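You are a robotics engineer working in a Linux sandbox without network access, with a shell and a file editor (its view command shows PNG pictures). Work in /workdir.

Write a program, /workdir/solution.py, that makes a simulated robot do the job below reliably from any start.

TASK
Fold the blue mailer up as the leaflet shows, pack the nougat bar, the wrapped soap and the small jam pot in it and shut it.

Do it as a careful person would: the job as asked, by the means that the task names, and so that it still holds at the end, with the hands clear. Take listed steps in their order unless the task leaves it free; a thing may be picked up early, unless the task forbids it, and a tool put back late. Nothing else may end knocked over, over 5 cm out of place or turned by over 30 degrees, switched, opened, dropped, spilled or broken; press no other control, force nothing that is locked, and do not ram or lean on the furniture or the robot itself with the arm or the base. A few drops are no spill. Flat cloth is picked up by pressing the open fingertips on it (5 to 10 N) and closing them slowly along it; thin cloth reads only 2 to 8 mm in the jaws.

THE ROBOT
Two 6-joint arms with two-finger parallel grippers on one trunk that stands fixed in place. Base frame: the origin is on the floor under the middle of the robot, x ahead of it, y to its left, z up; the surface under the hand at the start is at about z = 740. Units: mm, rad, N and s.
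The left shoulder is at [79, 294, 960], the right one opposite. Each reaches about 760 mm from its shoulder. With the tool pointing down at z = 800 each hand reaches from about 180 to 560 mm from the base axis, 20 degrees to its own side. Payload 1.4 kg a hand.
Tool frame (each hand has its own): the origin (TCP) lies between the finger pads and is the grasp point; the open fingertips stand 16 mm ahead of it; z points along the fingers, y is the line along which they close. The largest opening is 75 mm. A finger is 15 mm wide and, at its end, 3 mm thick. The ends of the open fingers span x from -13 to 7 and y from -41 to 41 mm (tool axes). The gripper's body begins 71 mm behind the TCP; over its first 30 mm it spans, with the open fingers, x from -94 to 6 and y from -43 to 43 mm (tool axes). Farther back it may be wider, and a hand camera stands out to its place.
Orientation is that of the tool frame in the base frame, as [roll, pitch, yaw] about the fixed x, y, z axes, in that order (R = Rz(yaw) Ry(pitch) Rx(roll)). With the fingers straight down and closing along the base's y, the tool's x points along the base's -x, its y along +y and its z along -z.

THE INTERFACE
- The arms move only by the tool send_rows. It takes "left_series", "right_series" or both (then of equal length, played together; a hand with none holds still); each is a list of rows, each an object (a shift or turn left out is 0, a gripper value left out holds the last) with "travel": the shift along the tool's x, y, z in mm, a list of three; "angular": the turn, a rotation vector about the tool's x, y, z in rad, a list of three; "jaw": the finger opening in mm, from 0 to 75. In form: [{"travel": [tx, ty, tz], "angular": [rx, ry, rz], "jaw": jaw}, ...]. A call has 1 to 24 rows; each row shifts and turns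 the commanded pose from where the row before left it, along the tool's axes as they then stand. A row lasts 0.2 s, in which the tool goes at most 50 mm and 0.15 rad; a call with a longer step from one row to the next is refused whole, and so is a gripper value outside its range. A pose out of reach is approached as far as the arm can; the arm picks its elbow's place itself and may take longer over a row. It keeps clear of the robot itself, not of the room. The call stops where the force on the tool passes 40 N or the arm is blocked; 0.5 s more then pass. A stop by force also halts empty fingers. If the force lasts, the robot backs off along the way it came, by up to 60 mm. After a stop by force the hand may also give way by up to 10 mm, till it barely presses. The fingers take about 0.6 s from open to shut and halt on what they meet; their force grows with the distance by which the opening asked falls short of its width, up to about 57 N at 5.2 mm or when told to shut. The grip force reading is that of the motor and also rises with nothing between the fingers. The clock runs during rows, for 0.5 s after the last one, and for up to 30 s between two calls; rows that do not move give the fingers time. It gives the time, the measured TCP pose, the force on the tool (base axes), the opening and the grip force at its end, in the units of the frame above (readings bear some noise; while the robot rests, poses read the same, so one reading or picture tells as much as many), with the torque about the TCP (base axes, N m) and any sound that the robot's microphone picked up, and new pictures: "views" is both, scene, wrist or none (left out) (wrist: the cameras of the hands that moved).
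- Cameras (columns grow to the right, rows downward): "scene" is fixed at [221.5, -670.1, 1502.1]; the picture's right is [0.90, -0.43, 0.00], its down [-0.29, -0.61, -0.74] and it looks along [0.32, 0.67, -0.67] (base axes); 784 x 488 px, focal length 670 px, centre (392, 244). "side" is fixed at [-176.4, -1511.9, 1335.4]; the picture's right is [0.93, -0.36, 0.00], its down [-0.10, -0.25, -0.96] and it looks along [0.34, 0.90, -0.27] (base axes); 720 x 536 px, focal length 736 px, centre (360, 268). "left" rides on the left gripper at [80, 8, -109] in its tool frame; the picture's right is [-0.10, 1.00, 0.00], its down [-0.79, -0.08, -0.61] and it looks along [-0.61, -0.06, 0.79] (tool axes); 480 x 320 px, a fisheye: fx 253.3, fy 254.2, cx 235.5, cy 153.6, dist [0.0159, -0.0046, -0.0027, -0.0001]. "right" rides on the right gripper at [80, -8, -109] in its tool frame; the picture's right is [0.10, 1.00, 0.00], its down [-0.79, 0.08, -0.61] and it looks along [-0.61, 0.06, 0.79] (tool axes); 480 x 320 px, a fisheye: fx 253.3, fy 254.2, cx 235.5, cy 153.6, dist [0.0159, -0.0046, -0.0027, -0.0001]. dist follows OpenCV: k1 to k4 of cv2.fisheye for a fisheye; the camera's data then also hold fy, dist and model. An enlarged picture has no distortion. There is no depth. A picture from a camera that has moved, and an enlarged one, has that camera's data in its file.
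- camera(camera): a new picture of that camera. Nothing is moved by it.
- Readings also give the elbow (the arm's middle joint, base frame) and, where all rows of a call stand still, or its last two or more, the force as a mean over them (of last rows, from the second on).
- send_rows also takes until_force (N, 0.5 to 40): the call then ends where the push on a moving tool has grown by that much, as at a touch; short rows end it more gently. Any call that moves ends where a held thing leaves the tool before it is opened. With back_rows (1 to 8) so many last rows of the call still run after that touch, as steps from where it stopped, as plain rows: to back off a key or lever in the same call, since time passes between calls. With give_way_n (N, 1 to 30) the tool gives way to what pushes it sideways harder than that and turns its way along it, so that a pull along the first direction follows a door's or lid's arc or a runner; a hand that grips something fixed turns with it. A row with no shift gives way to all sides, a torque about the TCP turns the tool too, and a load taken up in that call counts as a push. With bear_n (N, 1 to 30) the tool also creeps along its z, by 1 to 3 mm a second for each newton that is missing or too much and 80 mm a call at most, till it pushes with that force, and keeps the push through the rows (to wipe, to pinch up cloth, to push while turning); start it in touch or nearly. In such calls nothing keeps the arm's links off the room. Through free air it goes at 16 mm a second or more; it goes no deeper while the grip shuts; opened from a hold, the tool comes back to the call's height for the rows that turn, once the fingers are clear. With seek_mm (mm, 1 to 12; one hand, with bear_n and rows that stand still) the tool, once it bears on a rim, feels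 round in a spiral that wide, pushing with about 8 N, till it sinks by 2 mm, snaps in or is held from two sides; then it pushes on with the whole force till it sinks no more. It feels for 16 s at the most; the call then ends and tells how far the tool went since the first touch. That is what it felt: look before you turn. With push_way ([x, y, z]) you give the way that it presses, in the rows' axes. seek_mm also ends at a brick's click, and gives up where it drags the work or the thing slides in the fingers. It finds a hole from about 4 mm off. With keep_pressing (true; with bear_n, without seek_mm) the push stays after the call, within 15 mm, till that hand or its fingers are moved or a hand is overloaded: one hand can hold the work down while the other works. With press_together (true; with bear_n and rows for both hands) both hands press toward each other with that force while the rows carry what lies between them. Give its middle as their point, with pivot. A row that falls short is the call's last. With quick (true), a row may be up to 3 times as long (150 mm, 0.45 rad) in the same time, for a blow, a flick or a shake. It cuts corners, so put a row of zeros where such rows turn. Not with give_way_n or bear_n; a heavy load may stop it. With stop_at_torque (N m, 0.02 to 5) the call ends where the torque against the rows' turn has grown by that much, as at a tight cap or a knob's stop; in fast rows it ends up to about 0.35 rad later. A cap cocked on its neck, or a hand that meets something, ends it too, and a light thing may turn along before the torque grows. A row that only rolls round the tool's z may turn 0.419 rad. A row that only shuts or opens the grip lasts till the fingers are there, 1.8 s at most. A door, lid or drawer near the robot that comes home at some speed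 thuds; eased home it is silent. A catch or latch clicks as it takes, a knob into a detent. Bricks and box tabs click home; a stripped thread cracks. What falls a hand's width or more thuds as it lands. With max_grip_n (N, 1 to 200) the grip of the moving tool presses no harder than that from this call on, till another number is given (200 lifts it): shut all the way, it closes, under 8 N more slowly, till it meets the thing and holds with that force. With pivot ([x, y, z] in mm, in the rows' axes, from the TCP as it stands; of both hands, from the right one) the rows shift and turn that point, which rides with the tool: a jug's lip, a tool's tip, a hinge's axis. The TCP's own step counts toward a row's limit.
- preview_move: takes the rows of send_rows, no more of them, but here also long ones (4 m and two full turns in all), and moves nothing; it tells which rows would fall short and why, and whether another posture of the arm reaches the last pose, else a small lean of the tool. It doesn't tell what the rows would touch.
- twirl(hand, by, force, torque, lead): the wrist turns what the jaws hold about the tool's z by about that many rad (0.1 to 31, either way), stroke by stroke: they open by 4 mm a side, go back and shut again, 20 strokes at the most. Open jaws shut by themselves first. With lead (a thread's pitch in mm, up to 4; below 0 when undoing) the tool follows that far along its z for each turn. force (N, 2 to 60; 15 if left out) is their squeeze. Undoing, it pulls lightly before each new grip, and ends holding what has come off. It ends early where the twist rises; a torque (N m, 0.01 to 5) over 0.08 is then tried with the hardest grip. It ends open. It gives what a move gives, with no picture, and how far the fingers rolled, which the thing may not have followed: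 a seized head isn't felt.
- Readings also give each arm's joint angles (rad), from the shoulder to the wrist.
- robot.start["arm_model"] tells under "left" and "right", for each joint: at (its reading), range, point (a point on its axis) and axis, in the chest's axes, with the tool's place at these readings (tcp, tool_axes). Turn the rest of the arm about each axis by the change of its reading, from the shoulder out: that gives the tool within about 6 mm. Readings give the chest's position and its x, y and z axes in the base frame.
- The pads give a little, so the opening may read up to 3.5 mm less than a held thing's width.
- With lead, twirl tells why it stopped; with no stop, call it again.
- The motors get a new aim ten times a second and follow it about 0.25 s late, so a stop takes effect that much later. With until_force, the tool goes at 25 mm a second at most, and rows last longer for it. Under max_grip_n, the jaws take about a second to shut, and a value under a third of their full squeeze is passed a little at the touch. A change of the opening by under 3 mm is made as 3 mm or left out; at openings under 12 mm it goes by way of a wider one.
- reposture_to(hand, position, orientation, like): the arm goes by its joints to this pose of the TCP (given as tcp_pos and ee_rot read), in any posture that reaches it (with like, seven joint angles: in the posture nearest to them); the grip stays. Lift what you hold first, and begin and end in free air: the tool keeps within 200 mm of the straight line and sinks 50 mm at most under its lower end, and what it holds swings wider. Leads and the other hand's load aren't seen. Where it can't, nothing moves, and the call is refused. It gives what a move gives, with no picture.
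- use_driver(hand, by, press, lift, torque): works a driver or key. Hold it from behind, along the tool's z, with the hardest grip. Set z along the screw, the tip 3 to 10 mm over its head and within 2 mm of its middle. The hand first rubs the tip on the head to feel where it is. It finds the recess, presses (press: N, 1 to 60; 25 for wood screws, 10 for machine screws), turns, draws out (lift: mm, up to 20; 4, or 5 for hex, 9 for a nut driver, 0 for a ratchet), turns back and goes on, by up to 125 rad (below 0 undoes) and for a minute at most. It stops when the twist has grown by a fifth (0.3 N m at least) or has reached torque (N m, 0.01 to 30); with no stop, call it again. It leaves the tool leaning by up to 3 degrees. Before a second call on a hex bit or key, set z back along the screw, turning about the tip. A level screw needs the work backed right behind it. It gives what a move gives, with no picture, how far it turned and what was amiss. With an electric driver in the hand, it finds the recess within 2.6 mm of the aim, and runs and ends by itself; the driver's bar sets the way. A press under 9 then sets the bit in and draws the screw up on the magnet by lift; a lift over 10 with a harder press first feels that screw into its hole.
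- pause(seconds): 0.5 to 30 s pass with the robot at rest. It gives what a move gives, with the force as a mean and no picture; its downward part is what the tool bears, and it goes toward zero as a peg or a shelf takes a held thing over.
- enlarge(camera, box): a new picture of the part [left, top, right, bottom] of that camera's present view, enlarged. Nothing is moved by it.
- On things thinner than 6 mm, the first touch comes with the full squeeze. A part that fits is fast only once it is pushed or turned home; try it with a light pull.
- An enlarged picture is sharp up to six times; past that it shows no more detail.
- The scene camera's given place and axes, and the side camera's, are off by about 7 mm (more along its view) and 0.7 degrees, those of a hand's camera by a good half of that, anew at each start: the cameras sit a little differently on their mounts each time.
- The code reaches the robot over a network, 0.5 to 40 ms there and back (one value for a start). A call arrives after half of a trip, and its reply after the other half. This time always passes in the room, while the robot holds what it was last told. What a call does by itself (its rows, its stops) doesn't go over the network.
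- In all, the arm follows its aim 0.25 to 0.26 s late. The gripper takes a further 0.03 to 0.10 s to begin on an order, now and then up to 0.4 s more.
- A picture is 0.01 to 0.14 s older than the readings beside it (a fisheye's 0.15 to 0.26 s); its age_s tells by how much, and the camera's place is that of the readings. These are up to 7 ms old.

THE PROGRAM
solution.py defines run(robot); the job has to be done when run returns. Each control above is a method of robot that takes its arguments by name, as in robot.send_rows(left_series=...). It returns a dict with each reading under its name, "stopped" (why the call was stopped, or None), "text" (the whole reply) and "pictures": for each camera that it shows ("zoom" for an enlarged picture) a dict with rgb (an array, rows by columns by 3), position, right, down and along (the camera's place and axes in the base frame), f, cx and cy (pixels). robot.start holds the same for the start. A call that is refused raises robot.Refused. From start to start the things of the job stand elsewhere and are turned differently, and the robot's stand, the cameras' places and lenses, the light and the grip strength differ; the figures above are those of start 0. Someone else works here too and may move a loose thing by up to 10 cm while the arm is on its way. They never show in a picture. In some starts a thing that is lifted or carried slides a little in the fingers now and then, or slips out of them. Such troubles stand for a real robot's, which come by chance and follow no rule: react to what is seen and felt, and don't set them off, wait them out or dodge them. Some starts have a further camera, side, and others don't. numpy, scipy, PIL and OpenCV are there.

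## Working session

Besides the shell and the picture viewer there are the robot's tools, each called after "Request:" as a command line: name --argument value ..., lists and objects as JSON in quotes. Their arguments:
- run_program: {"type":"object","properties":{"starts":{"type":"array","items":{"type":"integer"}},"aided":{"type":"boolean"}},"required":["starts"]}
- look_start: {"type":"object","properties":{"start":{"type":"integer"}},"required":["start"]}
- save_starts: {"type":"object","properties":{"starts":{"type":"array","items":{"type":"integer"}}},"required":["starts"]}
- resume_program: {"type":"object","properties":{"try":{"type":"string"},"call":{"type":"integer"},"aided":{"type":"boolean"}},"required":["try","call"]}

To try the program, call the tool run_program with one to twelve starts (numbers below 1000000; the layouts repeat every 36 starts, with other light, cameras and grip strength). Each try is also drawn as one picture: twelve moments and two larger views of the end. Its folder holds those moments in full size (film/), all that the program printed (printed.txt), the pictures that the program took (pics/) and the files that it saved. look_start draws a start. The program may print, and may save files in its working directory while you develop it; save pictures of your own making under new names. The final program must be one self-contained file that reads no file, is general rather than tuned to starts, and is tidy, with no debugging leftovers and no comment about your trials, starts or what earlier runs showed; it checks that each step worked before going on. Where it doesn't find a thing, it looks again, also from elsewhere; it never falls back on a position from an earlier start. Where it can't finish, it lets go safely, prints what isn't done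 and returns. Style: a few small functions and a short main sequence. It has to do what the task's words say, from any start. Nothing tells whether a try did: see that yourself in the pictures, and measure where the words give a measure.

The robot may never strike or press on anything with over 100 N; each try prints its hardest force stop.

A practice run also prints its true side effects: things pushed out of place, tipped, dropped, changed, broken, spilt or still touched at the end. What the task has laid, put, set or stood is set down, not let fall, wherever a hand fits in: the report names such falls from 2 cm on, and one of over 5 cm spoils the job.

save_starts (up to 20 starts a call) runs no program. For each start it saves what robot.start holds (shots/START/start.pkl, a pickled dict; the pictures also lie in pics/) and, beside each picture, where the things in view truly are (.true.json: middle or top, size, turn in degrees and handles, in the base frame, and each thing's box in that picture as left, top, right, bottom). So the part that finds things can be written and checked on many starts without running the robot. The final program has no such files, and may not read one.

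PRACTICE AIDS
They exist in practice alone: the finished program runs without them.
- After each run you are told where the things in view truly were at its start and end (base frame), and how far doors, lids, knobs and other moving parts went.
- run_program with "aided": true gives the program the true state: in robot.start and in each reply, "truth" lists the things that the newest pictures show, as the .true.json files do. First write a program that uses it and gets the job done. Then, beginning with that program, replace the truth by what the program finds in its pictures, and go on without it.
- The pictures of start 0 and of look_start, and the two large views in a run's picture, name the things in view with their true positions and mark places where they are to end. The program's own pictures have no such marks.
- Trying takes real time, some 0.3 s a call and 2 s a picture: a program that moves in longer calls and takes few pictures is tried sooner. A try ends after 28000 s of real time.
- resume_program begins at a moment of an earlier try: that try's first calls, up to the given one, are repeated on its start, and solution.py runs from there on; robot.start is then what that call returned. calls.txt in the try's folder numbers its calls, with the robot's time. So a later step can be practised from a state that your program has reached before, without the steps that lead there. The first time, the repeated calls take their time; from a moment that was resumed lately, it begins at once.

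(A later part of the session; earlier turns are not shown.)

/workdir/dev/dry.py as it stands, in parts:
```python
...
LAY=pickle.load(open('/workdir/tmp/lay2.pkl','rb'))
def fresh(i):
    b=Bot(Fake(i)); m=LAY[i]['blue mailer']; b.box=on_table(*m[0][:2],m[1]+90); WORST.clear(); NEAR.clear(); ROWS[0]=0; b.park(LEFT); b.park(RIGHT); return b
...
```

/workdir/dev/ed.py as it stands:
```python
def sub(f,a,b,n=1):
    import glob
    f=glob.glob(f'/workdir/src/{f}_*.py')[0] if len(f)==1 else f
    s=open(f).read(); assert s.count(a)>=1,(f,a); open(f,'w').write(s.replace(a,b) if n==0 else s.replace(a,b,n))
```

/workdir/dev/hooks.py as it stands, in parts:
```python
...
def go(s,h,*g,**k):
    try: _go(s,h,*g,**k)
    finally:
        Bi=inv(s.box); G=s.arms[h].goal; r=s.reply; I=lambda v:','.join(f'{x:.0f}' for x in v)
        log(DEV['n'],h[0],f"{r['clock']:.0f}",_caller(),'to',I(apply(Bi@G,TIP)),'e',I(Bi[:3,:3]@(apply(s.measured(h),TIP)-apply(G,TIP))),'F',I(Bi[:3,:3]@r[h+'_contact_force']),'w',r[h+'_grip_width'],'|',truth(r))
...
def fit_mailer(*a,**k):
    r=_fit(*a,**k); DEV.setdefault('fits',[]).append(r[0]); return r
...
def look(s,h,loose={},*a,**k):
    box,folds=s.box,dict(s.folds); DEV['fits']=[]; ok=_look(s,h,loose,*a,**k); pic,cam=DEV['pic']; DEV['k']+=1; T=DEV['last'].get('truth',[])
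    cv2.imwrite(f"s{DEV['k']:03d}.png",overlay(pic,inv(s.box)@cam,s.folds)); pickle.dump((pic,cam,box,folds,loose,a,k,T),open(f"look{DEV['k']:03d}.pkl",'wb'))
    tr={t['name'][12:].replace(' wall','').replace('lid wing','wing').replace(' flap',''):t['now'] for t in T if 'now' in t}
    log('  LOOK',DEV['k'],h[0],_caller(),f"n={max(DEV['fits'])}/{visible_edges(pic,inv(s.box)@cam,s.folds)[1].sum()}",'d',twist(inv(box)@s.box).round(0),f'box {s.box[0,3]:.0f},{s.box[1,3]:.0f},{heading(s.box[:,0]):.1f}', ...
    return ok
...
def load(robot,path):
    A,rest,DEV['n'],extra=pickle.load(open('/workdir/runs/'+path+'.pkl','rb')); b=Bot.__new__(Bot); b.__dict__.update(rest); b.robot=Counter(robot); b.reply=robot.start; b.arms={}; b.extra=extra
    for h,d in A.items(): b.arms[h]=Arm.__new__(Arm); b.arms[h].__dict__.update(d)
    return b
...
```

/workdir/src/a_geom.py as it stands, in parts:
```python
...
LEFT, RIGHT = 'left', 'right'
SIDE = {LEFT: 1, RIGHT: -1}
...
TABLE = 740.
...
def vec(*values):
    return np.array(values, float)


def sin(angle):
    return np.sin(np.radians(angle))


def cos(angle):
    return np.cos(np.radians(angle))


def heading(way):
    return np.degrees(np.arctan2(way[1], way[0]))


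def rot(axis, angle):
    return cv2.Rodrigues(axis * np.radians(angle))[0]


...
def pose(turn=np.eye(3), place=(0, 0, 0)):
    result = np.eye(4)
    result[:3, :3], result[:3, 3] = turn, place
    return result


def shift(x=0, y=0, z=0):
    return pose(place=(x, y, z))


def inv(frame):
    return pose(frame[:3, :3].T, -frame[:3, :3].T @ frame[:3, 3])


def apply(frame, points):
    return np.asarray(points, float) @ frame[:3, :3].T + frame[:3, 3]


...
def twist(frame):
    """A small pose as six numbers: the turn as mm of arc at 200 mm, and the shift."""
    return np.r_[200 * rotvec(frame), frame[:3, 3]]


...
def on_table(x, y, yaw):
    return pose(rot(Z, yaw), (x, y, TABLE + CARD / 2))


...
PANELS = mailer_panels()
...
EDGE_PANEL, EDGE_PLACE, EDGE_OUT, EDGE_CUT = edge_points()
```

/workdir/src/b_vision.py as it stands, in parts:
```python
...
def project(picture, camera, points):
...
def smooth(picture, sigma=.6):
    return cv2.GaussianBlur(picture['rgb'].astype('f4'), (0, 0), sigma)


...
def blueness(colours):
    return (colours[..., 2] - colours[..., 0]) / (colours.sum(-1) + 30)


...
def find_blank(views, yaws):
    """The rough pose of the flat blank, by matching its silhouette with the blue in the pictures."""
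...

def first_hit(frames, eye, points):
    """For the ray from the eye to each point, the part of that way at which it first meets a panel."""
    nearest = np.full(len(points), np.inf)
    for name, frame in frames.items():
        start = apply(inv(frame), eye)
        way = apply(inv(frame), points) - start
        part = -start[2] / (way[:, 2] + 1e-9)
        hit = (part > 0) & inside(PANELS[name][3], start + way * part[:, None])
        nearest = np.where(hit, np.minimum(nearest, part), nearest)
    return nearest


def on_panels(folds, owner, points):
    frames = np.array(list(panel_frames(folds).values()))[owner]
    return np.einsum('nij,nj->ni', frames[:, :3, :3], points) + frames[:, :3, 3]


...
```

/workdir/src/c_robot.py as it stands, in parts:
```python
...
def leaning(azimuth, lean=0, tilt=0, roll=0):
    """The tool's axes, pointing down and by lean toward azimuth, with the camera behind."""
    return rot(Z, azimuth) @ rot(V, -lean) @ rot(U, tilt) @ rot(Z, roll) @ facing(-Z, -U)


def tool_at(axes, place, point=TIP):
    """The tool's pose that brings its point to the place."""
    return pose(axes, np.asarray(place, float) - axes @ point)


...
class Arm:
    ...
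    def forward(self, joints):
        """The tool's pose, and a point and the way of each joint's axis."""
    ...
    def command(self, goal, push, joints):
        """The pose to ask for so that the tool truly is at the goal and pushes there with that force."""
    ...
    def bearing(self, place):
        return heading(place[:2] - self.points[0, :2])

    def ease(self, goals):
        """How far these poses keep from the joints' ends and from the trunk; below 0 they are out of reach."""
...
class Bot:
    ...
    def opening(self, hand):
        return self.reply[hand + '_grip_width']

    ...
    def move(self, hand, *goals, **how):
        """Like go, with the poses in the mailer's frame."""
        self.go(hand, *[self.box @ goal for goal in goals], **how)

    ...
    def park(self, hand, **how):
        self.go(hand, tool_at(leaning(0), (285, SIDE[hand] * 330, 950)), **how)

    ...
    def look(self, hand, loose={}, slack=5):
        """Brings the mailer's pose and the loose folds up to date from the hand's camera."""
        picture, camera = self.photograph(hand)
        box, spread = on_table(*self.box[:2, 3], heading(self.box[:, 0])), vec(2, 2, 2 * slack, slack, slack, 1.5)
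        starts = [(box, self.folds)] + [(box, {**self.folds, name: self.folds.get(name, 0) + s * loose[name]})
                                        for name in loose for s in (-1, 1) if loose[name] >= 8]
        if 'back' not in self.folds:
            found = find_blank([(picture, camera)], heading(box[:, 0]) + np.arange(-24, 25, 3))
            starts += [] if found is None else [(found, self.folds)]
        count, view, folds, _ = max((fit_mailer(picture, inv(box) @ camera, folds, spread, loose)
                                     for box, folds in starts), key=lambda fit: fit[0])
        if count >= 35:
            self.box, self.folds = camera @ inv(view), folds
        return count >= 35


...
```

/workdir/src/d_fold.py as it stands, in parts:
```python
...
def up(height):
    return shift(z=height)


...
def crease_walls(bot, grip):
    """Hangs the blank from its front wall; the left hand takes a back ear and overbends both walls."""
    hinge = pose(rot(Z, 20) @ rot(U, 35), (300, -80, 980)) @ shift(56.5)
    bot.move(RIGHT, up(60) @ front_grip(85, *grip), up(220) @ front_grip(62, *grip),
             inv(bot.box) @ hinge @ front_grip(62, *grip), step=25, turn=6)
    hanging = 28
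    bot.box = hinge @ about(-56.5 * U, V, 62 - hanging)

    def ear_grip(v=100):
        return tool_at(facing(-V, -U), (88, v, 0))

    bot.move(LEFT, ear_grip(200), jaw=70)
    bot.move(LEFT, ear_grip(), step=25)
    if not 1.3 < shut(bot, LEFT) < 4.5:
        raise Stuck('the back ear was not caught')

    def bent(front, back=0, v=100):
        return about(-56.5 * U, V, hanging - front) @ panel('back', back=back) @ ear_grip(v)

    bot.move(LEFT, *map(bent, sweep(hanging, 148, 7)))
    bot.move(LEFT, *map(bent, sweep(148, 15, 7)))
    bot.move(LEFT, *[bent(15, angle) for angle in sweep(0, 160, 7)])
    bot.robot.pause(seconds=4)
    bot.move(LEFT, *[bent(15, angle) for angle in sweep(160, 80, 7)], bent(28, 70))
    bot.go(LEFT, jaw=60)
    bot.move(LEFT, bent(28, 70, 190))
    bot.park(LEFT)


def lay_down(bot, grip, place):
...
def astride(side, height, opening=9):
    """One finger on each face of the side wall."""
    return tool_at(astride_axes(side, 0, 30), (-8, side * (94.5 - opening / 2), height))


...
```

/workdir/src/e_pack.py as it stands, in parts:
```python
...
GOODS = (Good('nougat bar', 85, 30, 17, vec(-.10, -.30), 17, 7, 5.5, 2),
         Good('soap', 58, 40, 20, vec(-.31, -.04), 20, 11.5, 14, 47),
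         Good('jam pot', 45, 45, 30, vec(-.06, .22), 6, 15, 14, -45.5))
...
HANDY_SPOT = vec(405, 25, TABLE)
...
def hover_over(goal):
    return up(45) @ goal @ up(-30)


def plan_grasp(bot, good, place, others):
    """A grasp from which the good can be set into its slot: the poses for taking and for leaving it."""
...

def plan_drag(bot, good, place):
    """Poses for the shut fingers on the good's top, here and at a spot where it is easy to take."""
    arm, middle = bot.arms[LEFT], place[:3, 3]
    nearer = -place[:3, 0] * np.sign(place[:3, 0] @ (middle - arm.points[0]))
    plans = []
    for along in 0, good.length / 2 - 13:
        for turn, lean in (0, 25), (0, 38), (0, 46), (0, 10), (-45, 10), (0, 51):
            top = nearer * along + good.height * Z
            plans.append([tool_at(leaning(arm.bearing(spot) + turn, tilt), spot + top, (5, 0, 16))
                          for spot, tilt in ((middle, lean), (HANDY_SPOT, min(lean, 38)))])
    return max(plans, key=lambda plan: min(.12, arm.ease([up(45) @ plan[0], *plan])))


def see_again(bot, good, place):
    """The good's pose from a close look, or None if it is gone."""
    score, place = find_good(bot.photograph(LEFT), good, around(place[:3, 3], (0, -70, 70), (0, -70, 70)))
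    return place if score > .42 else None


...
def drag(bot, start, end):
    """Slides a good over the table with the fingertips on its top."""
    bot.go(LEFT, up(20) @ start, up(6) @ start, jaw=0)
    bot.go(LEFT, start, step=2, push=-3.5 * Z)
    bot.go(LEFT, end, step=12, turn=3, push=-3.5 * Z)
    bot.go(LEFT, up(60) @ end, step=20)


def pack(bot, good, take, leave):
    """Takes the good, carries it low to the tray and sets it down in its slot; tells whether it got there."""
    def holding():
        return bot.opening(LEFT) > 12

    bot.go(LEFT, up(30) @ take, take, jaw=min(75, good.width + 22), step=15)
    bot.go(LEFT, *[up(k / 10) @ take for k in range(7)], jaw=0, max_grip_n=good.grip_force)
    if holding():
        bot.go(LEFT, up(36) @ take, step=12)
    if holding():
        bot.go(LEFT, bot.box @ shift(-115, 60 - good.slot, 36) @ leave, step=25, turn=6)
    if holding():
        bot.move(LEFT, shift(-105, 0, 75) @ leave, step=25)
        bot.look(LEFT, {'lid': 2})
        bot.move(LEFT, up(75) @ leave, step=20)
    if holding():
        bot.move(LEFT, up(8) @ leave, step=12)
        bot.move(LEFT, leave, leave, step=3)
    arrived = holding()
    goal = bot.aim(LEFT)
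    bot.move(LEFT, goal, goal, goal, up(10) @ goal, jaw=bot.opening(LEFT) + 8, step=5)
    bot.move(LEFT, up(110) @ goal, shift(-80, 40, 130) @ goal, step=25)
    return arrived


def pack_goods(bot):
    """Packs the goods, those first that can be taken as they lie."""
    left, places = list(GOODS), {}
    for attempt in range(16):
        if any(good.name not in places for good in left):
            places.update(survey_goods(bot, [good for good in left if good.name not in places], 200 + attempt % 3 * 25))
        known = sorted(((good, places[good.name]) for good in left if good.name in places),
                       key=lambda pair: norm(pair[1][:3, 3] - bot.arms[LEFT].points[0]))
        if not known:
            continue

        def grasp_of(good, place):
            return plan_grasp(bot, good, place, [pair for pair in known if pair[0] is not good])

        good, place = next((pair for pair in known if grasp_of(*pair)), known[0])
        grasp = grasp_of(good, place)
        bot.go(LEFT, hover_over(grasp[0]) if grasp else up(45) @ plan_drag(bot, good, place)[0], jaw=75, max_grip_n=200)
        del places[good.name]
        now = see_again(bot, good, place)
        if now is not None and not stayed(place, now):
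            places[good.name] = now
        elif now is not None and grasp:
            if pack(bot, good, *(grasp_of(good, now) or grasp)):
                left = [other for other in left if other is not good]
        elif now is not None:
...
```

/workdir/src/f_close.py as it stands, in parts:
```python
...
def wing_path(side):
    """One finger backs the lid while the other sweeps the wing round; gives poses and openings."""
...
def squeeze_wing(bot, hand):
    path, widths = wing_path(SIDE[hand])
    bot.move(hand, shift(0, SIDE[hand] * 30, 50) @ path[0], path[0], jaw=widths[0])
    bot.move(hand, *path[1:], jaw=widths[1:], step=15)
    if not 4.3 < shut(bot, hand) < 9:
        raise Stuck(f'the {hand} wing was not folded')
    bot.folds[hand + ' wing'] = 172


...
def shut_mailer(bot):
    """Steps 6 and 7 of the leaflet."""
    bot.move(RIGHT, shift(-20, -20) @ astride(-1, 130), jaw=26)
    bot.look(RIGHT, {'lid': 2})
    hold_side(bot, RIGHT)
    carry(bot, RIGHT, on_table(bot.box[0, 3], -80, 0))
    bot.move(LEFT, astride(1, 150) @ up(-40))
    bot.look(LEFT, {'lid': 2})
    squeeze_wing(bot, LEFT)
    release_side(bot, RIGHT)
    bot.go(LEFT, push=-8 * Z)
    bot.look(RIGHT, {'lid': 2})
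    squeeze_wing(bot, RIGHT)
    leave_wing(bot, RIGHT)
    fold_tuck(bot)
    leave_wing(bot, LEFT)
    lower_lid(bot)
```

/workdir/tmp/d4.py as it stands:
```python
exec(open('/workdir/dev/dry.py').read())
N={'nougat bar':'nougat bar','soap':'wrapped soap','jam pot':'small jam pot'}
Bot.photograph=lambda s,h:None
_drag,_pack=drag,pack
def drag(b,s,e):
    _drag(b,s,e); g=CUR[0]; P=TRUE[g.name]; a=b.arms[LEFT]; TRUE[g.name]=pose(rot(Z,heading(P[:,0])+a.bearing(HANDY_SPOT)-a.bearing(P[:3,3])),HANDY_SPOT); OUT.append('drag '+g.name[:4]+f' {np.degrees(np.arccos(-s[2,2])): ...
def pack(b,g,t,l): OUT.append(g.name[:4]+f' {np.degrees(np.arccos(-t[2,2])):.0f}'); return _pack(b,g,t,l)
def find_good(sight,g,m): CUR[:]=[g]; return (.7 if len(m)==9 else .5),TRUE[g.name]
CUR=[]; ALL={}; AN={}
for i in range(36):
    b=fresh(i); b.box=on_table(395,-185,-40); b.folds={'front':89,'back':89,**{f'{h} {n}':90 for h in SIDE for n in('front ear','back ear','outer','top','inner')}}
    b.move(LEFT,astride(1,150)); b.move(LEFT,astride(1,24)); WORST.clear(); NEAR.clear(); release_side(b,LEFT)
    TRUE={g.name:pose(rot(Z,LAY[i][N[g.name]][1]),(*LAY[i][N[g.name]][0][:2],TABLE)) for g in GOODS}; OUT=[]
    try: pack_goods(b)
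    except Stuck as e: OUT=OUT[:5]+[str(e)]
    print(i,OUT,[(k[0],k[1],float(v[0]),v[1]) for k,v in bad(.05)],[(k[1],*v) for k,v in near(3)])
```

View /workdir/tmp/a.png

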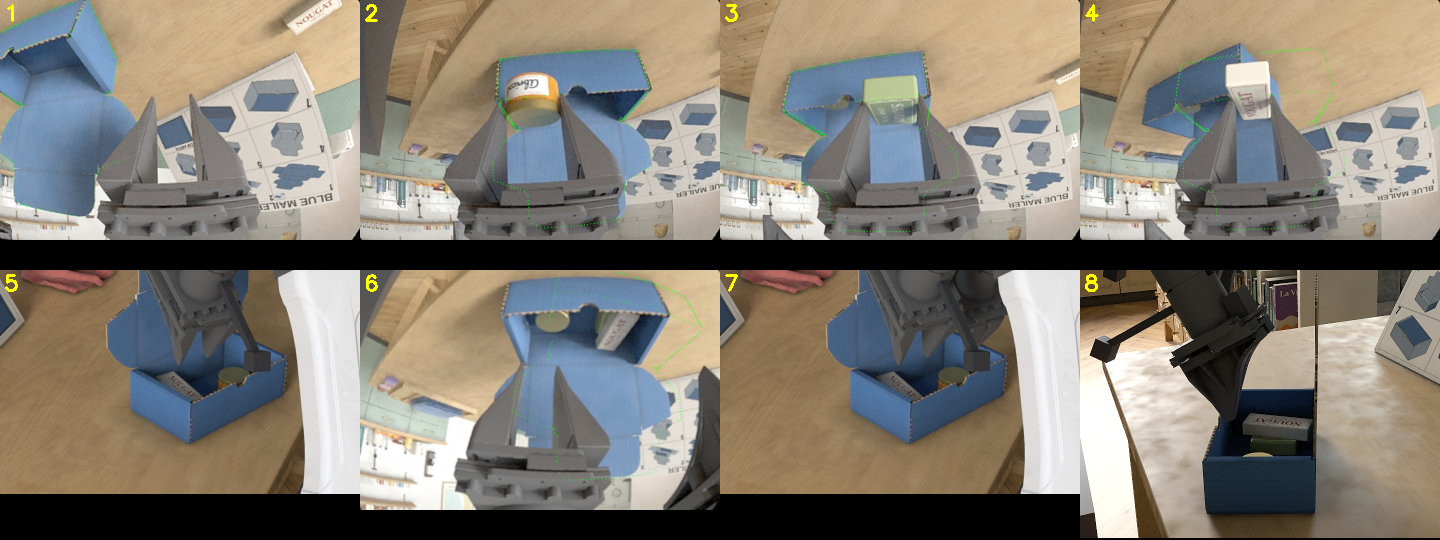

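```bash
cd /workdir
python3 - <<'E'
exec(open('dev/ed.py').read())
sub('b','''def first_hit(''','''def follow_mailer(picture, camera, box, folds):
    """The level pose near box at which the mailer's silhouette covers the most blue and the least wood."""
    blue = blueness(smooth(picture)[2::4, 2::4])
    evidence, rim = (blue > .1) * 1. - (blue < -.08), on_panels(folds, EDGE_PANEL, EDGE_PLACE)

    def score(box):
        shape, pixels = np.zeros(evidence.shape, 'u1'), np.int32(project(picture, camera, apply(box, rim)) * 4)
        for index in range(len(PANELS)):
            cv2.fillPoly(shape, [pixels[EDGE_PANEL == index]], 1, shift=4)
        return evidence[shape > 0].sum()

    for step in 40, 40, 30, 20, 20, 15, 10, 10, 7, 5, 3:
        box = max((box @ pose(rot(Z, turn * step / 3), (u * step, v * step, 0))
                   for u in (0, -1, 1) for v in (0, -1, 1) for turn in (0, -1, 1)), key=score)
    return box


def first_hit(''')
sub('c','''        if 'back' not in self.folds:
            found = find_blank([(picture, camera)], heading(box[:, 0]) + np.arange(-24, 25, 3))
            starts += [] if found is None else [(found, self.folds)]
''','''        starts.append((follow_mailer(picture, camera, box, self.folds), self.folds))
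''')
E
cat > tmp/f1.py <<'E'
import pickle,sys,glob,time
for f in sorted(glob.glob('/workdir/src/[a-f]_*.py')): exec(open(f).read())
np.set_printoptions(precision=1,suppress=True,linewidth=200)
rng=np.random.default_rng(0)
for f in sorted(glob.glob('runs/05[2-9]*/look*.pkl')):
    pic,cam,box,folds,loose,a,k,T=pickle.load(open(f,'rb'))
    m=[t for t in T if t['name']=='blue mailer']
    if not m: continue
    tb=on_table(*m[0]['centre'][:2],m[0]['yaw']+90); out=[]
    for j in range(4):
        a=rng.uniform(0,360); b0=on_table(*box[:2,3],heading(box[:,0]))@(pose(rot(Z,rng.uniform(-25,25)),(90*cos(a),90*sin(a),0)) if j else np.eye(4))
        t=time.time(); r=follow_mailer(pic,cam,b0,folds); t=time.time()-t
        n,view,fo,_=fit_mailer(pic,inv(r)@cam,folds,vec(2,2,10,5,5,1.5),loose)
        d=twist(inv(tb)@r); e=twist(inv(tb)@cam@inv(view)); out.append(f'{norm(d[3:]):.0f}/{d[2]/3.5:.0f}>{norm(e[3:]):.0f}/{e[2]/3.5:.0f} n{n}')
    print(f[5:8],f[-7:-4],out,round(t,2))
E
python3 tmp/f1.py
```

```text
052 001 ['4/-0>2/-0 n120', '5/-1>2/-0 n120', '3/-1>2/-0 n119', '6/-1>2/-0 n120'] 0.07
052 002 ['6/-1>3/-0 n115', '7/-1>3/-0 n115', '6/-1>3/-0 n115', '47/-22>47/-23 n6'] 0.07
052 003 ['4/-0>3/-0 n111', '6/0>3/-0 n110', '7/-1>3/-0 n110', '6/-1>3/-0 n111'] 0.07
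052 004 ['6/0>1/0 n80', '5/-1>2/-0 n79', '6/-1>2/-0 n79', '5/-1>2/-0 n77'] 0.07
052 005 ['9/-1>5/1 n95', '16/-2>8/1 n87', '8/0>5/1 n95', '16/-2>8/1 n87'] 0.07
052 006 ['2/-0>2/0 n202', '2/0>2/0 n202', '2/1>2/0 n201', '1/1>2/0 n200'] 0.07
052 007 ['3/-1>4/0 n130', '3/-1>4/0 n130', '5/-1>3/0 n126', '4/-1>3/0 n129'] 0.07
052 008 ['14/-1>13/0 n96', '12/-1>13/0 n100', '10/-1>12/0 n104', '8/-0>9/0 n114'] 0.07
052 009 ['11/3>3/2 n74', '7/2>1/1 n97', '7/3>1/1 n96', '11/3>3/2 n76'] 0.07
052 010 ['12/2>2/1 n97', '13/2>2/1 n97', '11/3>2/1 n99', '15/4>2/1 n94'] 0.07
052 011 ['14/4>3/1 n99', '15/3>3/1 n97', '13/2>3/1 n98', '16/3>3/1 n95'] 0.07
052 012 ['31/10>31/10 n14', '32/12>34/14 n12', '30/11>29/10 n13', '30/10>29/10 n15'] 0.07
052 013 ['29/10>30/10 n14', '28/9>27/9 n10', '32/10>31/10 n13', '29/10>28/10 n15'] 0.07
052 014 ['31/11>30/11 n13', '31/10>30/10 n13', '30/11>29/10 n14', '29/10>29/10 n13'] 0.07
052 015 ['29/9>28/9 n15', '30/11>29/10 n14', '31/12>30/12 n6', '31/10>30/10 n15'] 0.07
053 001 ['20/-5>4/-1 n134', '12/-2>4/-1 n138', '16/-4>4/-1 n137', '14/-3>4/-1 n137'] 0.07
054 001 ['3/1>1/0 n201', '4/2>1/0 n200', '3/1>2/0 n201', '2/0>1/0 n201'] 0.07
054 002 ['7/-3>3/-1 n131', '5/-2>3/-0 n127', '5/-2>3/-0 n127', '6/-2>3/-0 n130'] 0.07
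054 003 ['12/-2>12/-0 n104', '10/-1>12/-0 n108', '8/-1>11/-0 n107', '11/-1>12/-0 n107'] 0.07
054 004 ['6/1>1/-0 n115', '6/1>1/-0 n115', '6/1>1/-0 n115', '5/0>1/-0 n115'] 0.07
054 005 ['33/-9>6/-1 n118', '28/-7>5/-1 n130', '23/-5>5/-1 n130', '27/-6>5/-1 n130'] 0.07
058 001 ['5/-1>3/0 n181', '4/-0>3/0 n181', '3/0>3/0 n180', '5/-1>3/0 n182'] 0.07
059 001 ['4/-0>3/0 n181', '3/-0>3/0 n180', '4/-1>3/0 n180', '5/-1>3/0 n181'] 0.07
059 002 ['3/-1>4/0 n159', '3/-0>4/0 n158', '2/-0>4/0 n157', '2/1>4/1 n157'] 0.07
059 003 ['2/1>2/-0 n138', '1/0>2/-0 n140', '2/-0>2/-0 n137', '2/1>2/-0 n138'] 0.07
059 004 ['1/0>2/0 n162', '1/1>3/0 n162', '2/1>3/0 n162', '2/2>3/0 n162'] 0.07
059 006 ['1/-0>2/0 n214', '2/0>2/0 n216', '2/1>2/0 n216', '2/-0>2/-0 n214'] 0.07
```

```bash
cd /workdir; cat > tmp/l1.py <<'E'
exec(open('/workdir/dev/dry.py').read())
for i in range(36):
    L=LAY[i]; m=L['blue mailer']
    print(i,np.round(m[0][:2]).astype(int),int(m[1]+90),*[f"{n.split()[-1][:3]} {L[n][0][0]:.0f},{L[n][0][1]:.0f} r{norm(vec(*L[n][0][:2])-(60,300)):.0f} t{(L[n][1]-heading(vec(*L[n][0][:2])-(60,300))+90)%180-90:.0f} |" for n in('nougat bar','wrapped soap','small jam pot')])
E
python3 tmp/l1.py
```

```text
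0 [ 346 -114] -19 bar 480,195 r433 t-4 | soa 369,214 r321 t-70 | pot 298,192 r261 t-28 |
1 [ 357 -116] 0 bar 606,113 r577 t-58 | soa 484,109 r465 t1 | pot 332,160 r306 t-70 |
2 [ 333 -110] 1 bar 518,203 r468 t-59 | soa 417,172 r379 t2 | pot 238,189 r210 t73 |
3 [ 326 -225] 9 bar 386,136 r365 t-55 | soa 327,90 r340 t-47 | pot 241,167 r225 t-66 |
4 [ 441 -288] -25 bar 515,36 r526 t16 | soa 416,-19 r478 t59 | pot 340,20 r396 t-31 |
5 [ 448 -145] 14 bar 642,175 r595 t-16 | soa 467,172 r427 t-72 | pot 606,101 r581 t-70 |
6 [ 442 -148] -7 bar 647,109 r617 t43 | soa 545,145 r509 t-6 | pot 462,127 r438 t-29 |
7 [ 463 -234] -8 bar 375,46 r405 t54 | soa 508,44 r516 t-36 | pot 357,123 r346 t42 |
8 [ 456 -181] -5 bar 486,140 r455 t-43 | soa 684,50 r672 t-22 | pot 680,146 r639 t50 |
9 [ 318 -105] -38 bar 407,189 r364 t-38 | soa 219,210 r183 t56 | pot 326,184 r290 t-57 |
10 [ 474 -308] -27 bar 711,-30 r730 t-53 | soa 497,14 r522 t-81 | pot 417,-14 r475 t-10 |
11 [ 442 -174] -11 bar 494,120 r470 t90 | soa 675,66 r658 t-63 | pot 560,26 r570 t32 |
12 [ 382 -133] 5 bar 709,197 r657 t32 | soa 549,117 r522 t-30 | pot 385,209 r337 t-54 |
13 [ 434 -195] -11 bar 609,118 r578 t5 | soa 506,79 r498 t-76 | pot 393,58 r412 t-41 |
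14 [340 -13] 5 bar 656,179 r608 t-13 | soa 426,208 r377 t-82 | pot 552,200 r502 t-63 |
15 [ 395 -182] -15 bar 430,151 r399 t56 | soa 596,156 r555 t34 | pot 519,116 r495 t-52 |
16 [425 -99] -29 bar 448,190 r403 t22 | soa 566,181 r520 t23 | pot 300,142 r287 t15 |
17 [ 449 -270] -27 bar 525,37 r534 t-21 | soa 680,-16 r696 t81 | pot 420,53 r437 t2 |
18 [ 336 -187] 20 bar 547,151 r509 t36 | soa 360,107 r357 t22 | pot 275,160 r257 t-26 |
19 [ 381 -303] 19 bar 452,-13 r502 t-52 | soa 354,19 r407 t77 | pot 553,20 r567 t30 |
20 [ 453 -168] 16 bar 361,110 r356 t4 | soa 556,84 r541 t61 | pot 401,185 r360 t-82 |
21 [ 482 -168] 31 bar 624,104 r597 t28 | soa 482,64 r484 t-59 | pot 396,137 r373 t1 |
22 [ 390 -164] 33 bar 546,125 r517 t-38 | soa 418,125 r398 t48 | pot 300,171 r272 t-87 |
23 [476 -27] -33 bar 618,273 r559 t-70 | soa 621,179 r574 t81 | pot 426,239 r371 t39 |
24 [ 468 -321] 19 bar 713,8 r715 t-44 | soa 512,6 r539 t67 | pot 486,124 r461 t-41 |
25 [378 -53] 18 bar 436,246 r380 t43 | soa 343,228 r292 t16 | pot 263,235 r213 t-69 |
26 [ 363 -165] 0 bar 685,118 r651 t15 | soa 355,151 r330 t10 | pot 492,150 r457 t-43 |
27 [ 424 -146] 50 bar 572,187 r524 t-20 | soa 340,123 r331 t41 | pot 447,122 r426 t31 |
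28 [ 446 -189] 17 bar 519,48 r524 t-46 | soa 701,28 r696 t-33 | pot 445,53 r457 t35 |
29 [ 480 -230] 7 bar 700,3 r706 t26 | soa 390,33 r424 t9 | pot 517,113 r494 t-6 |
30 [ 416 -180] 18 bar 581,104 r557 t-36 | soa 493,86 r483 t41 | pot 389,103 r383 t-43 |
31 [ 470 -162] 25 bar 624,239 r567 t-2 | soa 580,126 r548 t-39 | pot 476,186 r431 t20 |
32 [ 352 -162] -12 bar 567,146 r530 t-33 | soa 366,173 r331 t71 | pot 274,244 r221 t63 |
33 [ 352 -233] -22 bar 465,32 r486 t53 | soa 586,8 r602 t74 | pot 321,22 r381 t78 |
34 [ 350 -266] 13 bar 335,14 r397 t42 | soa 580,0 r600 t-52 | pot 492,96 r478 t-22 |
35 [ 425 -181] -11 bar 761,147 r718 t-51 | soa 453,91 r445 t46 | pot 591,83 r574 t20 |
```

```bash
cd /workdir; python3 - <<'E'
exec(open('dev/ed.py').read())
s=open('src/e_pack.py').read()
a=s.index('def plan_drag('); b=s.index('def see_again(')
s=s[:a]+'''def plan_drag(bot, good, place):
    """Poses for the shut fingers on the good's top, here and at a spot where it is easy to take."""
    arm, middle = bot.arms[LEFT], place[:3, 3]
    room = vec(good.length / 2 - 13, good.width / 2 - 9, 0)
    nearer = place[:3, :3] @ np.clip(apply(inv(place), arm.points[0]), -room, room)
    plans = []
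    for part, turn, lean in ((0, 0, 25), (0, 0, 38), (0, 0, 46), (0, 0, 10), (0, -45, 10), (.5, 0, 46), (1, 0, 46),
                             (1, 0, 50), (1, 0, 54)):
        top = nearer * part + good.height * Z
        plans.append([tool_at(leaning(arm.bearing(spot) + turn, tilt), spot + top, (5, 0, 16))
                      for spot, tilt in ((middle, lean), (HANDY_SPOT, min(lean, 38)))])
    return max(plans, key=lambda plan: min(.12, arm.ease([hover_over(plan[0]), *plan])))


'''+s[b:]
a=s.index('def pack(bot'); b=s.index('def pack_goods(')
s=s[:a]+'''def pack(bot, good, take, leave):
    """Takes the good, carries it low to the tray and sets it down in its slot; tells whether it got there."""
    beside = shift(-30, 175 - good.slot) @ leave
    bot.go(LEFT, up(25) @ take @ up(-10), take, jaw=min(75, good.width + 22), step=15)
    bot.go(LEFT, *[up(k / 10) @ take for k in range(7)], jaw=0, max_grip_n=good.grip_force)
    for goal, step in (up(28) @ take @ up(-10), 10), (bot.box @ up(36) @ beside, 25), (bot.box @ up(80) @ beside, 25):
        bot.go(LEFT, goal, step=step, turn=6)
        if bot.opening(LEFT) < 12:
            return False
    bot.look(LEFT, {'lid': 2})
    bot.move(LEFT, shift(-8, 0, 80) @ leave, step=20)
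    held = bot.opening(LEFT) > 12
    bot.move(LEFT, up(8) @ leave, step=12)
    bot.move(LEFT, leave, leave, step=3)
    bot.move(LEFT, leave, leave, leave, up(10) @ leave, jaw=bot.opening(LEFT) + 7, step=5)
    bot.move(LEFT, up(60) @ leave, shift(-20, 0, 100) @ leave, up(120) @ beside, step=25)
    return held


'''+s[b:]
s=s.replace("hover_over(grasp[0]) if grasp else up(45) @ plan_drag(bot, good, place)[0], jaw=75","hover_over((grasp or plan_drag(bot, good, place))[0]), jaw=75")
s=s.replace("bot.go(LEFT, up(20) @ start, up(6) @ start, jaw=0)","bot.go(LEFT, up(15) @ start @ up(-8), up(6) @ start, jaw=0)")
open('src/e_pack.py','w').write(s)
sub('f','''    path, widths = wing_path(SIDE[hand])
    bot.move(hand, shift(0, SIDE[hand] * 30, 50) @ path[0], path[0], jaw=widths[0])
''','''    path, widths = wing_path(SIDE[hand])
    bot.move(hand, shift(-20, SIDE[hand] * 40, 50) @ path[0], jaw=widths[0])
    bot.look(hand, {'lid': 2})
    bot.move(hand, path[0])
''')
sub('f','''    bot.move(RIGHT, shift(-20, -20) @ astride(-1, 130), jaw=26)
''','''    bot.park(LEFT)
    bot.move(RIGHT, shift(-20, -20) @ astride(-1, 130), jaw=26)
''')
sub('f','''    bot.move(LEFT, astride(1, 150) @ up(-40))
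    bot.look(LEFT, {'lid': 2})
''','')
sub('f','''    bot.look(RIGHT, {'lid': 2})
    squeeze_wing(bot, RIGHT)''','''    squeeze_wing(bot, RIGHT)''')
E
python3 tmp/d4.py; cat tmp/d2.py
```

```text
0 ['jam  32', 'jam  32', 'jam  32', 'jam  32', 'jam  32', 'not packed: nougat bar, soap, jam pot'] [('survey_goods', 63, -1.3, 'q4')] []
1 ['jam  32', 'jam  32', 'jam  32', 'jam  32', 'jam  32', 'not packed: nougat bar, soap, jam pot'] [('survey_goods', 63, -1.31, 'q4')] []
2 ['jam  32', 'jam  32', 'jam  32', 'jam  32', 'jam  32', 'not packed: nougat bar, soap, jam pot'] [('survey_goods', 63, -1.47, 'q4')] []
3 ['jam  32', 'jam  32', 'jam  32', 'jam  32', 'jam  32', 'not packed: nougat bar, soap, jam pot'] [('survey_goods', 63, -1.29, 'q4')] []
4 ['jam  32', 'jam  32', 'jam  32', 'jam  32', 'jam  32', 'not packed: nougat bar, soap, jam pot'] [('survey_goods', 63, -1.26, 'q4')] []
5 ['soap 32', 'soap 32', 'soap 32', 'soap 32', 'soap 32', 'not packed: nougat bar, soap, jam pot'] [('survey_goods', 63, -1.29, 'q4')] []
6 ['jam  32', 'jam  32', 'jam  32', 'jam  32', 'jam  32', 'not packed: nougat bar, soap, jam pot'] [('survey_goods', 63, -1.44, 'q4')] []
7 ['jam  32', 'jam  32', 'jam  32', 'jam  32', 'jam  32', 'not packed: nougat bar, soap, jam pot'] [('survey_goods', 63, -1.39, 'q4')] []
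8 ['noug 32', 'noug 32', 'noug 32', 'noug 32', 'noug 32', 'not packed: nougat bar, soap, jam pot'] [('survey_goods', 63, -1.43, 'q4')] []
9 ['jam  32', 'jam  32', 'jam  32', 'jam  32', 'jam  32', 'not packed: nougat bar, soap, jam pot'] [('survey_goods', 63, -1.28, 'q4')] []
10 ['jam  32', 'jam  32', 'jam  32', 'jam  32', 'jam  32', 'not packed: nougat bar, soap, jam pot'] [('survey_goods', 63, -1.38, 'q4')] []
11 ['noug 32', 'noug 32', 'noug 32', 'noug 32', 'noug 32', 'not packed: nougat bar, soap, jam pot'] [('survey_goods', 63, -1.27, 'q4')] []
12 ['jam  32', 'jam  32', 'jam  32', 'jam  32', 'jam  32', 'not packed: nougat bar, soap, jam pot'] [('survey_goods', 63, -1.31, 'q4')] []
13 ['jam  32', 'jam  32', 'jam  32', 'jam  32', 'jam  32', 'not packed: nougat bar, soap, jam pot'] [('survey_goods', 63, -1.48, 'q4')] []
14 ['soap 32', 'soap 32', 'soap 32', 'soap 32', 'soap 32', 'not packed: nougat bar, soap, jam pot'] [('survey_goods', 63, -1.03, 'q4')] []
15 ['noug 32', 'noug 32', 'noug 32', 'noug 32', 'noug 32', 'not packed: nougat bar, soap, jam pot'] [('survey_goods', 63, -1.26, 'q4')] []
16 ['jam  32', 'jam  32', 'jam  32', 'jam  32', 'jam  32', 'not packed: nougat bar, soap, jam pot'] [('survey_goods', 63, -1.43, 'q4')] []
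17 ['jam  32', 'jam  32', 'jam  32', 'jam  32', 'jam  32', 'not packed: nougat bar, soap, jam pot'] [('survey_goods', 63, -1.33, 'q4')] []
18 ['jam  32', 'jam  32', 'jam  32', 'jam  32', 'jam  32', 'not packed: nougat bar, soap, jam pot'] [('survey_goods', 63, -1.46, 'q4')] []
19 ['soap 32', 'soap 32', 'soap 32', 'soap 32', 'soap 32', 'not packed: nougat bar, soap, jam pot'] [('survey_goods', 63, -1.37, 'q4')] []
20 ['noug 32', 'noug 32', 'noug 32', 'noug 32', 'noug 32', 'not packed: nougat bar, soap, jam pot'] [('survey_goods', 63, -1.17, 'q4')] []
21 ['jam  32', 'jam  32', 'jam  32', 'jam  32', 'jam  32', 'not packed: nougat bar, soap, jam pot'] [('survey_goods', 63, -1.35, 'q4')] []
22 ['jam  32', 'jam  32', 'jam  32', 'jam  32', 'jam  32', 'not packed: nougat bar, soap, jam pot'] [('survey_goods', 63, -1.42, 'q4')] []
23 ['jam  32', 'jam  32', 'jam  32', 'jam  32', 'jam  32', 'not packed: nougat bar, soap, jam pot'] [('survey_goods', 63, -1.49, 'q4')] []
24 ['jam  32', 'jam  32', 'jam  32', 'jam  32', 'jam  32', 'not packed: nougat bar, soap, jam pot'] [('survey_goods', 63, -1.39, 'q4')] []
25 ['jam  32', 'jam  32', 'jam  32', 'jam  32', 'jam  32', 'not packed: nougat bar, soap, jam pot'] [('survey_goods', 63, -1.04, 'q4')] []
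26 ['soap 32', 'soap 32', 'soap 32', 'soap 32', 'soap 32', 'not packed: nougat bar, soap, jam pot'] [('survey_goods', 63, -1.34, 'q4')] []
27 ['soap 27', 'soap 27', 'soap 27', 'soap 27', 'soap 27', 'not packed: nougat bar, soap, jam pot'] [('survey_goods', 63, -1.27, 'q4')] []
28 ['jam  32', 'jam  32', 'jam  32', 'jam  32', 'jam  32', 'not packed: nougat bar, soap, jam pot'] [('survey_goods', 63, -1.24, 'q4')] []
29 ['soap 32', 'soap 32', 'soap 32', 'soap 32', 'soap 32', 'not packed: nougat bar, soap, jam pot'] [('survey_goods', 63, -1.29, 'q4')] []
30 ['jam  32', 'jam  32', 'jam  32', 'jam  32', 'jam  32', 'not packed: nougat bar, soap, jam pot'] [('survey_goods', 63, -1.26, 'q4')] []
31 ['jam  32', 'jam  32', 'jam  32', 'jam  32', 'jam  32', 'not packed: nougat bar, soap, jam pot'] [('survey_goods', 63, -1.22, 'q4')] []
32 ['jam  32', 'jam  32', 'jam  32', 'jam  32', 'jam  32', 'not packed: nougat bar, soap, jam pot'] [('survey_goods', 63, -1.34, 'q4')] []
33 ['jam  32', 'jam  32', 'jam  32', 'jam  32', 'jam  32', 'not packed: nougat bar, soap, jam pot'] [('survey_goods', 63, -1.42, 'q4')] []
34 ['jam  32', 'jam  32', 'jam  32', 'jam  32', 'jam  32', 'not packed: nougat bar, soap, jam pot'] [('survey_goods', 63, -1.26, 'q4')] []
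35 ['soap 32', 'soap 32', 'soap 32', 'soap 32', 'soap 32', 'not packed: nougat bar, soap, jam pot'] [('survey_goods', 63, -1.24, 'q4')] []
exec(open('/workdir/dev/dry.py').read())
b=fresh(1); b.folds={'front':87}; b.move(RIGHT,front_grip(88,42)); grip=(42,-25); x=395
crease_walls(b,grip); lay_down(b,grip,on_table(x,-280,-12)); fold_ears(b,LEFT); press_ears(b); fold_ears(b,RIGHT); pinch_ears(b)
raise_side(b, LEFT, on_table(x - 10, -175, -25)); lock_side(b, LEFT); hold_side(b, LEFT); release_side(b, RIGHT)
raise_side(b, RIGHT, on_table(x + 5, -175, -10)); lock_side(b, RIGHT); b.move(RIGHT, shift(-30, -120) @ astride(-1, 160)); b.park(RIGHT); carry(b, LEFT, on_table(x, -185, -40)); release_side(b,LEFT)
shut_mailer(b)
for x in bad(): print(x)
for x in near(): print(x)
```

```bash
cd /workdir; python3 - <<'E'
exec(open('dev/ed.py').read())
sub('e','''        if bot.opening(LEFT) < 12:
            return False''','''        if not holding():
            return False''')
sub('e','''    beside = shift(-30''','''    def holding():
        return bot.opening(LEFT) > 12

    beside = shift(-30''')
sub('e','held = bot.opening(LEFT) > 12','held = holding()')
E
cat > tmp/d5.py <<'E'
exec(open('/workdir/dev/dry.py').read())
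np.set_printoptions(precision=2)
b=fresh(1); a=b.arms[LEFT]; print(a.limits)
for x, y, azimuth, lean in (270, 200, -20, 0), (400, 200, -60, 5), (500, 90, -10, 15), (380, 20, -80, 10),(330,150,-20,15),(300,200,-20,15):
  for h in 200,225,250:
    G=tool_at(leaning(azimuth, lean), (x, y, TABLE + h)); print(x,y,h,round(a.ease([G]),2),a.command(G,np.zeros(3),a.rest)[1:])
E
python3 tmp/d5.py; python3 tmp/d4.py
```

```text
[[-2.58  3.02]
 [-1.54  2.06]
 [ 0.03  3.05]
 [-1.54  1.54]
 [ 0.03  3.11]
 [-2.06  2.06]]
270 200 200 0.18 (array([0.43, 0.01, 1.91, 1.22, 1.57, 0.08]), np.float64(0.025142623347222684))
270 200 225 0.18 (array([0.43, 0.01, 1.81, 1.32, 1.57, 0.08]), np.float64(0.024989955013259943))
270 200 250 0.12 (array([0.43, 0.01, 1.71, 1.42, 1.57, 0.08]), np.float64(0.025091487960304845))
400 200 200 0.3 (array([ 0.34,  0.37,  1.46,  1.24,  1.51, -0.71]), np.float64(0.040344595760062954))
400 200 225 0.2 (array([ 0.34,  0.37,  1.36,  1.34,  1.51, -0.71]), np.float64(0.040320810100367435))
400 200 250 0.09 (array([ 0.34,  0.39,  1.24,  1.44,  1.51, -0.71]), np.float64(0.040388972862314666))
500 90 200 0.2 (array([0.45, 0.85, 0.69, 1.34, 1.64, 0.27]), np.float64(0.00023490632185727489))
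500 90 225 -0.19 (array([0.45, 0.98, 0.33, 1.54, 1.64, 0.27]), np.float64(9.332568581589724))
500 90 250 -0.3 (array([0.45, 1.07, 0.07, 1.54, 1.64, 0.27]), np.float64(13.623207514493998))
380 20 200 0.25 (array([ 0.73,  0.61,  1.1 ,  1.29,  1.46, -0.66]), np.float64(2.5867196834680565e-05))
380 20 225 0.14 (array([ 0.73,  0.63,  0.97,  1.4 ,  1.46, -0.66]), np.float64(3.939627068662685e-05))
380 20 250 0.01 (array([ 0.73,  0.67,  0.79,  1.53,  1.46, -0.66]), np.float64(7.738447206851319e-05))
330 150 200 0.39 (array([0.51, 0.04, 1.86, 0.97, 1.61, 0.16]), np.float64(0.045165061232205914))
330 150 225 0.39 (array([0.51, 0.04, 1.77, 1.07, 1.61, 0.16]), np.float64(0.04503485510630981))
330 150 250 0.37 (array([0.51, 0.04, 1.66, 1.17, 1.61, 0.16]), np.float64(0.04498149541698372))
300 200 200 0.19 (array([ 0.4 , -0.14,  2.04,  0.97,  1.58,  0.05]), np.float64(0.0399015087356681))
300 200 225 0.19 (array([ 0.4 , -0.15,  1.94,  1.07,  1.58,  0.05]), np.float64(0.03979017940749853))
300 200 250 0.19 (array([ 0.4 , -0.14,  1.84,  1.17,  1.58,  0.05]), np.float64(0.03970703602448211))
0 ['jam  32', 'soap 32', 'noug 32'] [] []
1 ['jam  32', 'soap 32', 'noug 32'] [] []
2 ['jam  32', 'soap 32', 'noug 32'] [] []
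3 ['jam  32', 'soap 32', 'noug 32'] [] []
4 ['jam  32', 'soap 32', 'noug 32'] [] []
5 ['soap 32', 'jam  32', 'noug 32'] [] []
6 ['jam  32', 'soap 32', 'noug 37'] [] []
7 ['jam  32', 'noug 32', 'soap 32'] [] []
8 ['noug 32', 'jam  32', 'drag soap 46', 'soap 32'] [('survey_goods', 63, -8.7, 'q2'), ('pack_goods', 171, -9.53, 'q2'), ('pack', 139, -6.57, 'q2'), ('pack', 140, -5.8, 'q2'), ('pack', 142, -7.94, 'q2'), ('pack', 146, -8.41, 'q2'), ('pack', 148, -8.28, 'q2'), ('pack', 149, -7.59, 'q2'), ('pack', 150, -7.65, 'q2'), ('pack', 151, -8.55, 'q2'), ('drag', 127, -9.39, 'q2'), ('drag', 128, -9.21, 'q2'), ('drag', 129, -9.05, 'q2'), ('drag', 130, -7.24, 'q2')] [(146, 0, 'base'), (148, 0, 'front'), (149, 0, 'front'), (150, 0, 'front'), (151, 0, 'base')]
9 ['jam  32', 'noug 32', 'drag soap 10', 'soap 32'] [] []
10 ['jam  32', 'soap 32', 'drag noug 54', 'noug 32'] [] []
11 ['noug 32', 'jam  32', 'drag soap 38', 'soap 32'] [] []
12 ['jam  32', 'soap 32', 'drag noug 38', 'noug 32'] [] []
13 ['jam  32', 'soap 32', 'noug 32'] [] []
14 ['soap 32', 'jam  32', 'noug 32'] [] []
15 ['noug 32', 'jam  32', 'soap 32'] [] []
16 ['jam  32', 'noug 32', 'soap 32'] [] []
17 ['jam  32', 'noug 32', 'drag soap 46', 'soap 32'] [] []
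18 ['jam  32', 'soap 32', 'noug 32'] [] []
19 ['soap 32', 'noug 32', 'jam  32'] [] []
20 ['noug 32', 'jam  32', 'soap 32'] [] []
21 ['jam  32', 'soap 32', 'noug 32'] [] []
22 ['jam  32', 'soap 32', 'noug 32'] [] []
23 ['jam  32', 'noug 32', 'drag soap 25', 'soap 32'] [] []
24 ['jam  32', 'drag soap 25', 'soap 32', 'drag noug 46', 'noug 32'] [('survey_goods', 63, -9.15, 'q2'), ('pack_goods', 171, -8.19, 'q2'), ('pack', 139, -6.21, 'q2'), ('pack', 140, -5.39, 'q2'), ('pack', 142, -7.78, 'q2'), ('pack', 146, -8.17, 'q2'), ('pack', 148, -8.05, 'q2'), ('pack', 149, -7.36, 'q2'), ('pack', 150, -7.41, 'q2'), ('pack', 151, -8.36, 'q2'), ('drag', 129, -9.11, 'q2'), ('drag', 130, -7.13, 'q2')] [(146, 0, 'base'), (151, 0, 'base')]
25 ['jam  32', 'soap 32', 'noug 32'] [] []
26 ['soap 32', 'jam  32', 'noug 37'] [] []
27 ['soap 27', 'jam  32', 'noug 32'] [] []
28 ['jam  32', 'noug 32', 'drag soap 46', 'soap 32'] [] []
29 ['soap 32', 'jam  32', 'drag noug 46', 'noug 32'] [] []
30 ['jam  32', 'soap 32', 'noug 32'] [] []
31 ['jam  32', 'soap 32', 'noug 32'] [] []
32 ['jam  32', 'soap 32', 'noug 32'] [] []
33 ['jam  32', 'noug 32', 'drag soap 38', 'soap 32'] [] []
34 ['jam  32', 'soap 37', 'drag noug 25', 'noug 32'] [] [(149, 1, 'left top'), (150, 1, 'left top')]
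35 ['soap 32', 'jam  32', 'drag noug 46', 'noug 32'] [('drag', 127, -0.27, 'q3'), ('drag', 128, -0.58, 'q3')] []
```

```bash
cd /workdir; cat > tmp/d5.py <<'E'
exec(open('/workdir/dev/dry.py').read())
np.set_printoptions(precision=2)
b=fresh(1); a=b.arms[LEFT]
for q3 in 0.03,.1,.2,.25,.3,.4,.5,.6:
    q=vec(0,1,q3,0,1.57,0); T,P,A=a.forward(q); d=P[3]-P[1]; print(q3,norm(d-A[1]*(d@A[1])))
for i in 8,24,35,10,29,17:
    b=fresh(i); a=b.arms[LEFT]
    for g,n in zip(GOODS,('nougat bar','wrapped soap','small jam pot')):
        P=pose(rot(Z,LAY[i][n][1]),(*LAY[i][n][0][:2],TABLE)); b.box=on_table(395,-185,-40)
        p=plan_grasp(b,g,P,[]); k='grasp' if p else 'drag'; p=p or plan_drag(b,g,P)
        q=vec(-np.radians(a.bearing(P[:3,3])),1,1.2,.5,1.57,0)
        print(i,n,k,round(np.degrees(np.arccos(-p[0][2,2]))),[a.command(G,np.zeros(3),q)[1][2].round(2) for G in(hover_over(p[0]),up(25)@p[0]@up(-10),p[0])])
E
python3 tmp/d5.py
```

```text
0.03 513.4256481458251
0.1 515.0060729078685
0.2 516.1697985878228
0.25 516.2681581932744
0.3 516.0440329483994
0.4 514.6290908248654
0.5 511.92851434385716
0.6 507.94906422333503
8 nougat bar grasp 32 [np.float64(1.8), np.float64(1.81), np.float64(1.82)]
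8 wrapped soap drag 46 [np.float64(0.92), np.float64(0.79), np.float64(0.71)]
8 small jam pot grasp 32 [np.float64(0.53), np.float64(0.2), np.float64(0.2)]
24 nougat bar drag 46 [np.float64(0.25), np.float64(0.69), np.float64(0.03)]
24 wrapped soap drag 25 [np.float64(1.18), np.float64(1.19), np.float64(1.2)]
24 small jam pot grasp 32 [np.float64(1.94), np.float64(1.93), np.float64(1.93)]
35 nougat bar drag 46 [np.float64(0.59), np.float64(0.16), np.float64(0.22)]
35 wrapped soap grasp 32 [np.float64(1.82), np.float64(1.84), np.float64(1.85)]
35 small jam pot grasp 32 [np.float64(1.26), np.float64(1.24), np.float64(1.22)]
10 nougat bar drag 54 [np.float64(0.91), np.float64(0.72), np.float64(0.57)]
10 wrapped soap grasp 32 [np.float64(0.6), np.float64(0.74), np.float64(0.8)]
10 small jam pot grasp 32 [np.float64(1.76), np.float64(1.77), np.float64(1.77)]
29 nougat bar drag 46 [np.float64(0.88), np.float64(0.73), np.float64(0.64)]
29 wrapped soap grasp 32 [np.float64(2.13), np.float64(2.13), np.float64(2.13)]
29 small jam pot grasp 32 [np.float64(1.77), np.float64(1.76), np.float64(1.75)]
17 nougat bar grasp 32 [np.float64(1.52), np.float64(1.51), np.float64(1.5)]
17 wrapped soap drag 46 [np.float64(0.68), np.float64(0.44), np.float64(0.16)]
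17 small jam pot grasp 32 [np.float64(2.05), np.float64(2.05), np.float64(2.05)]
```

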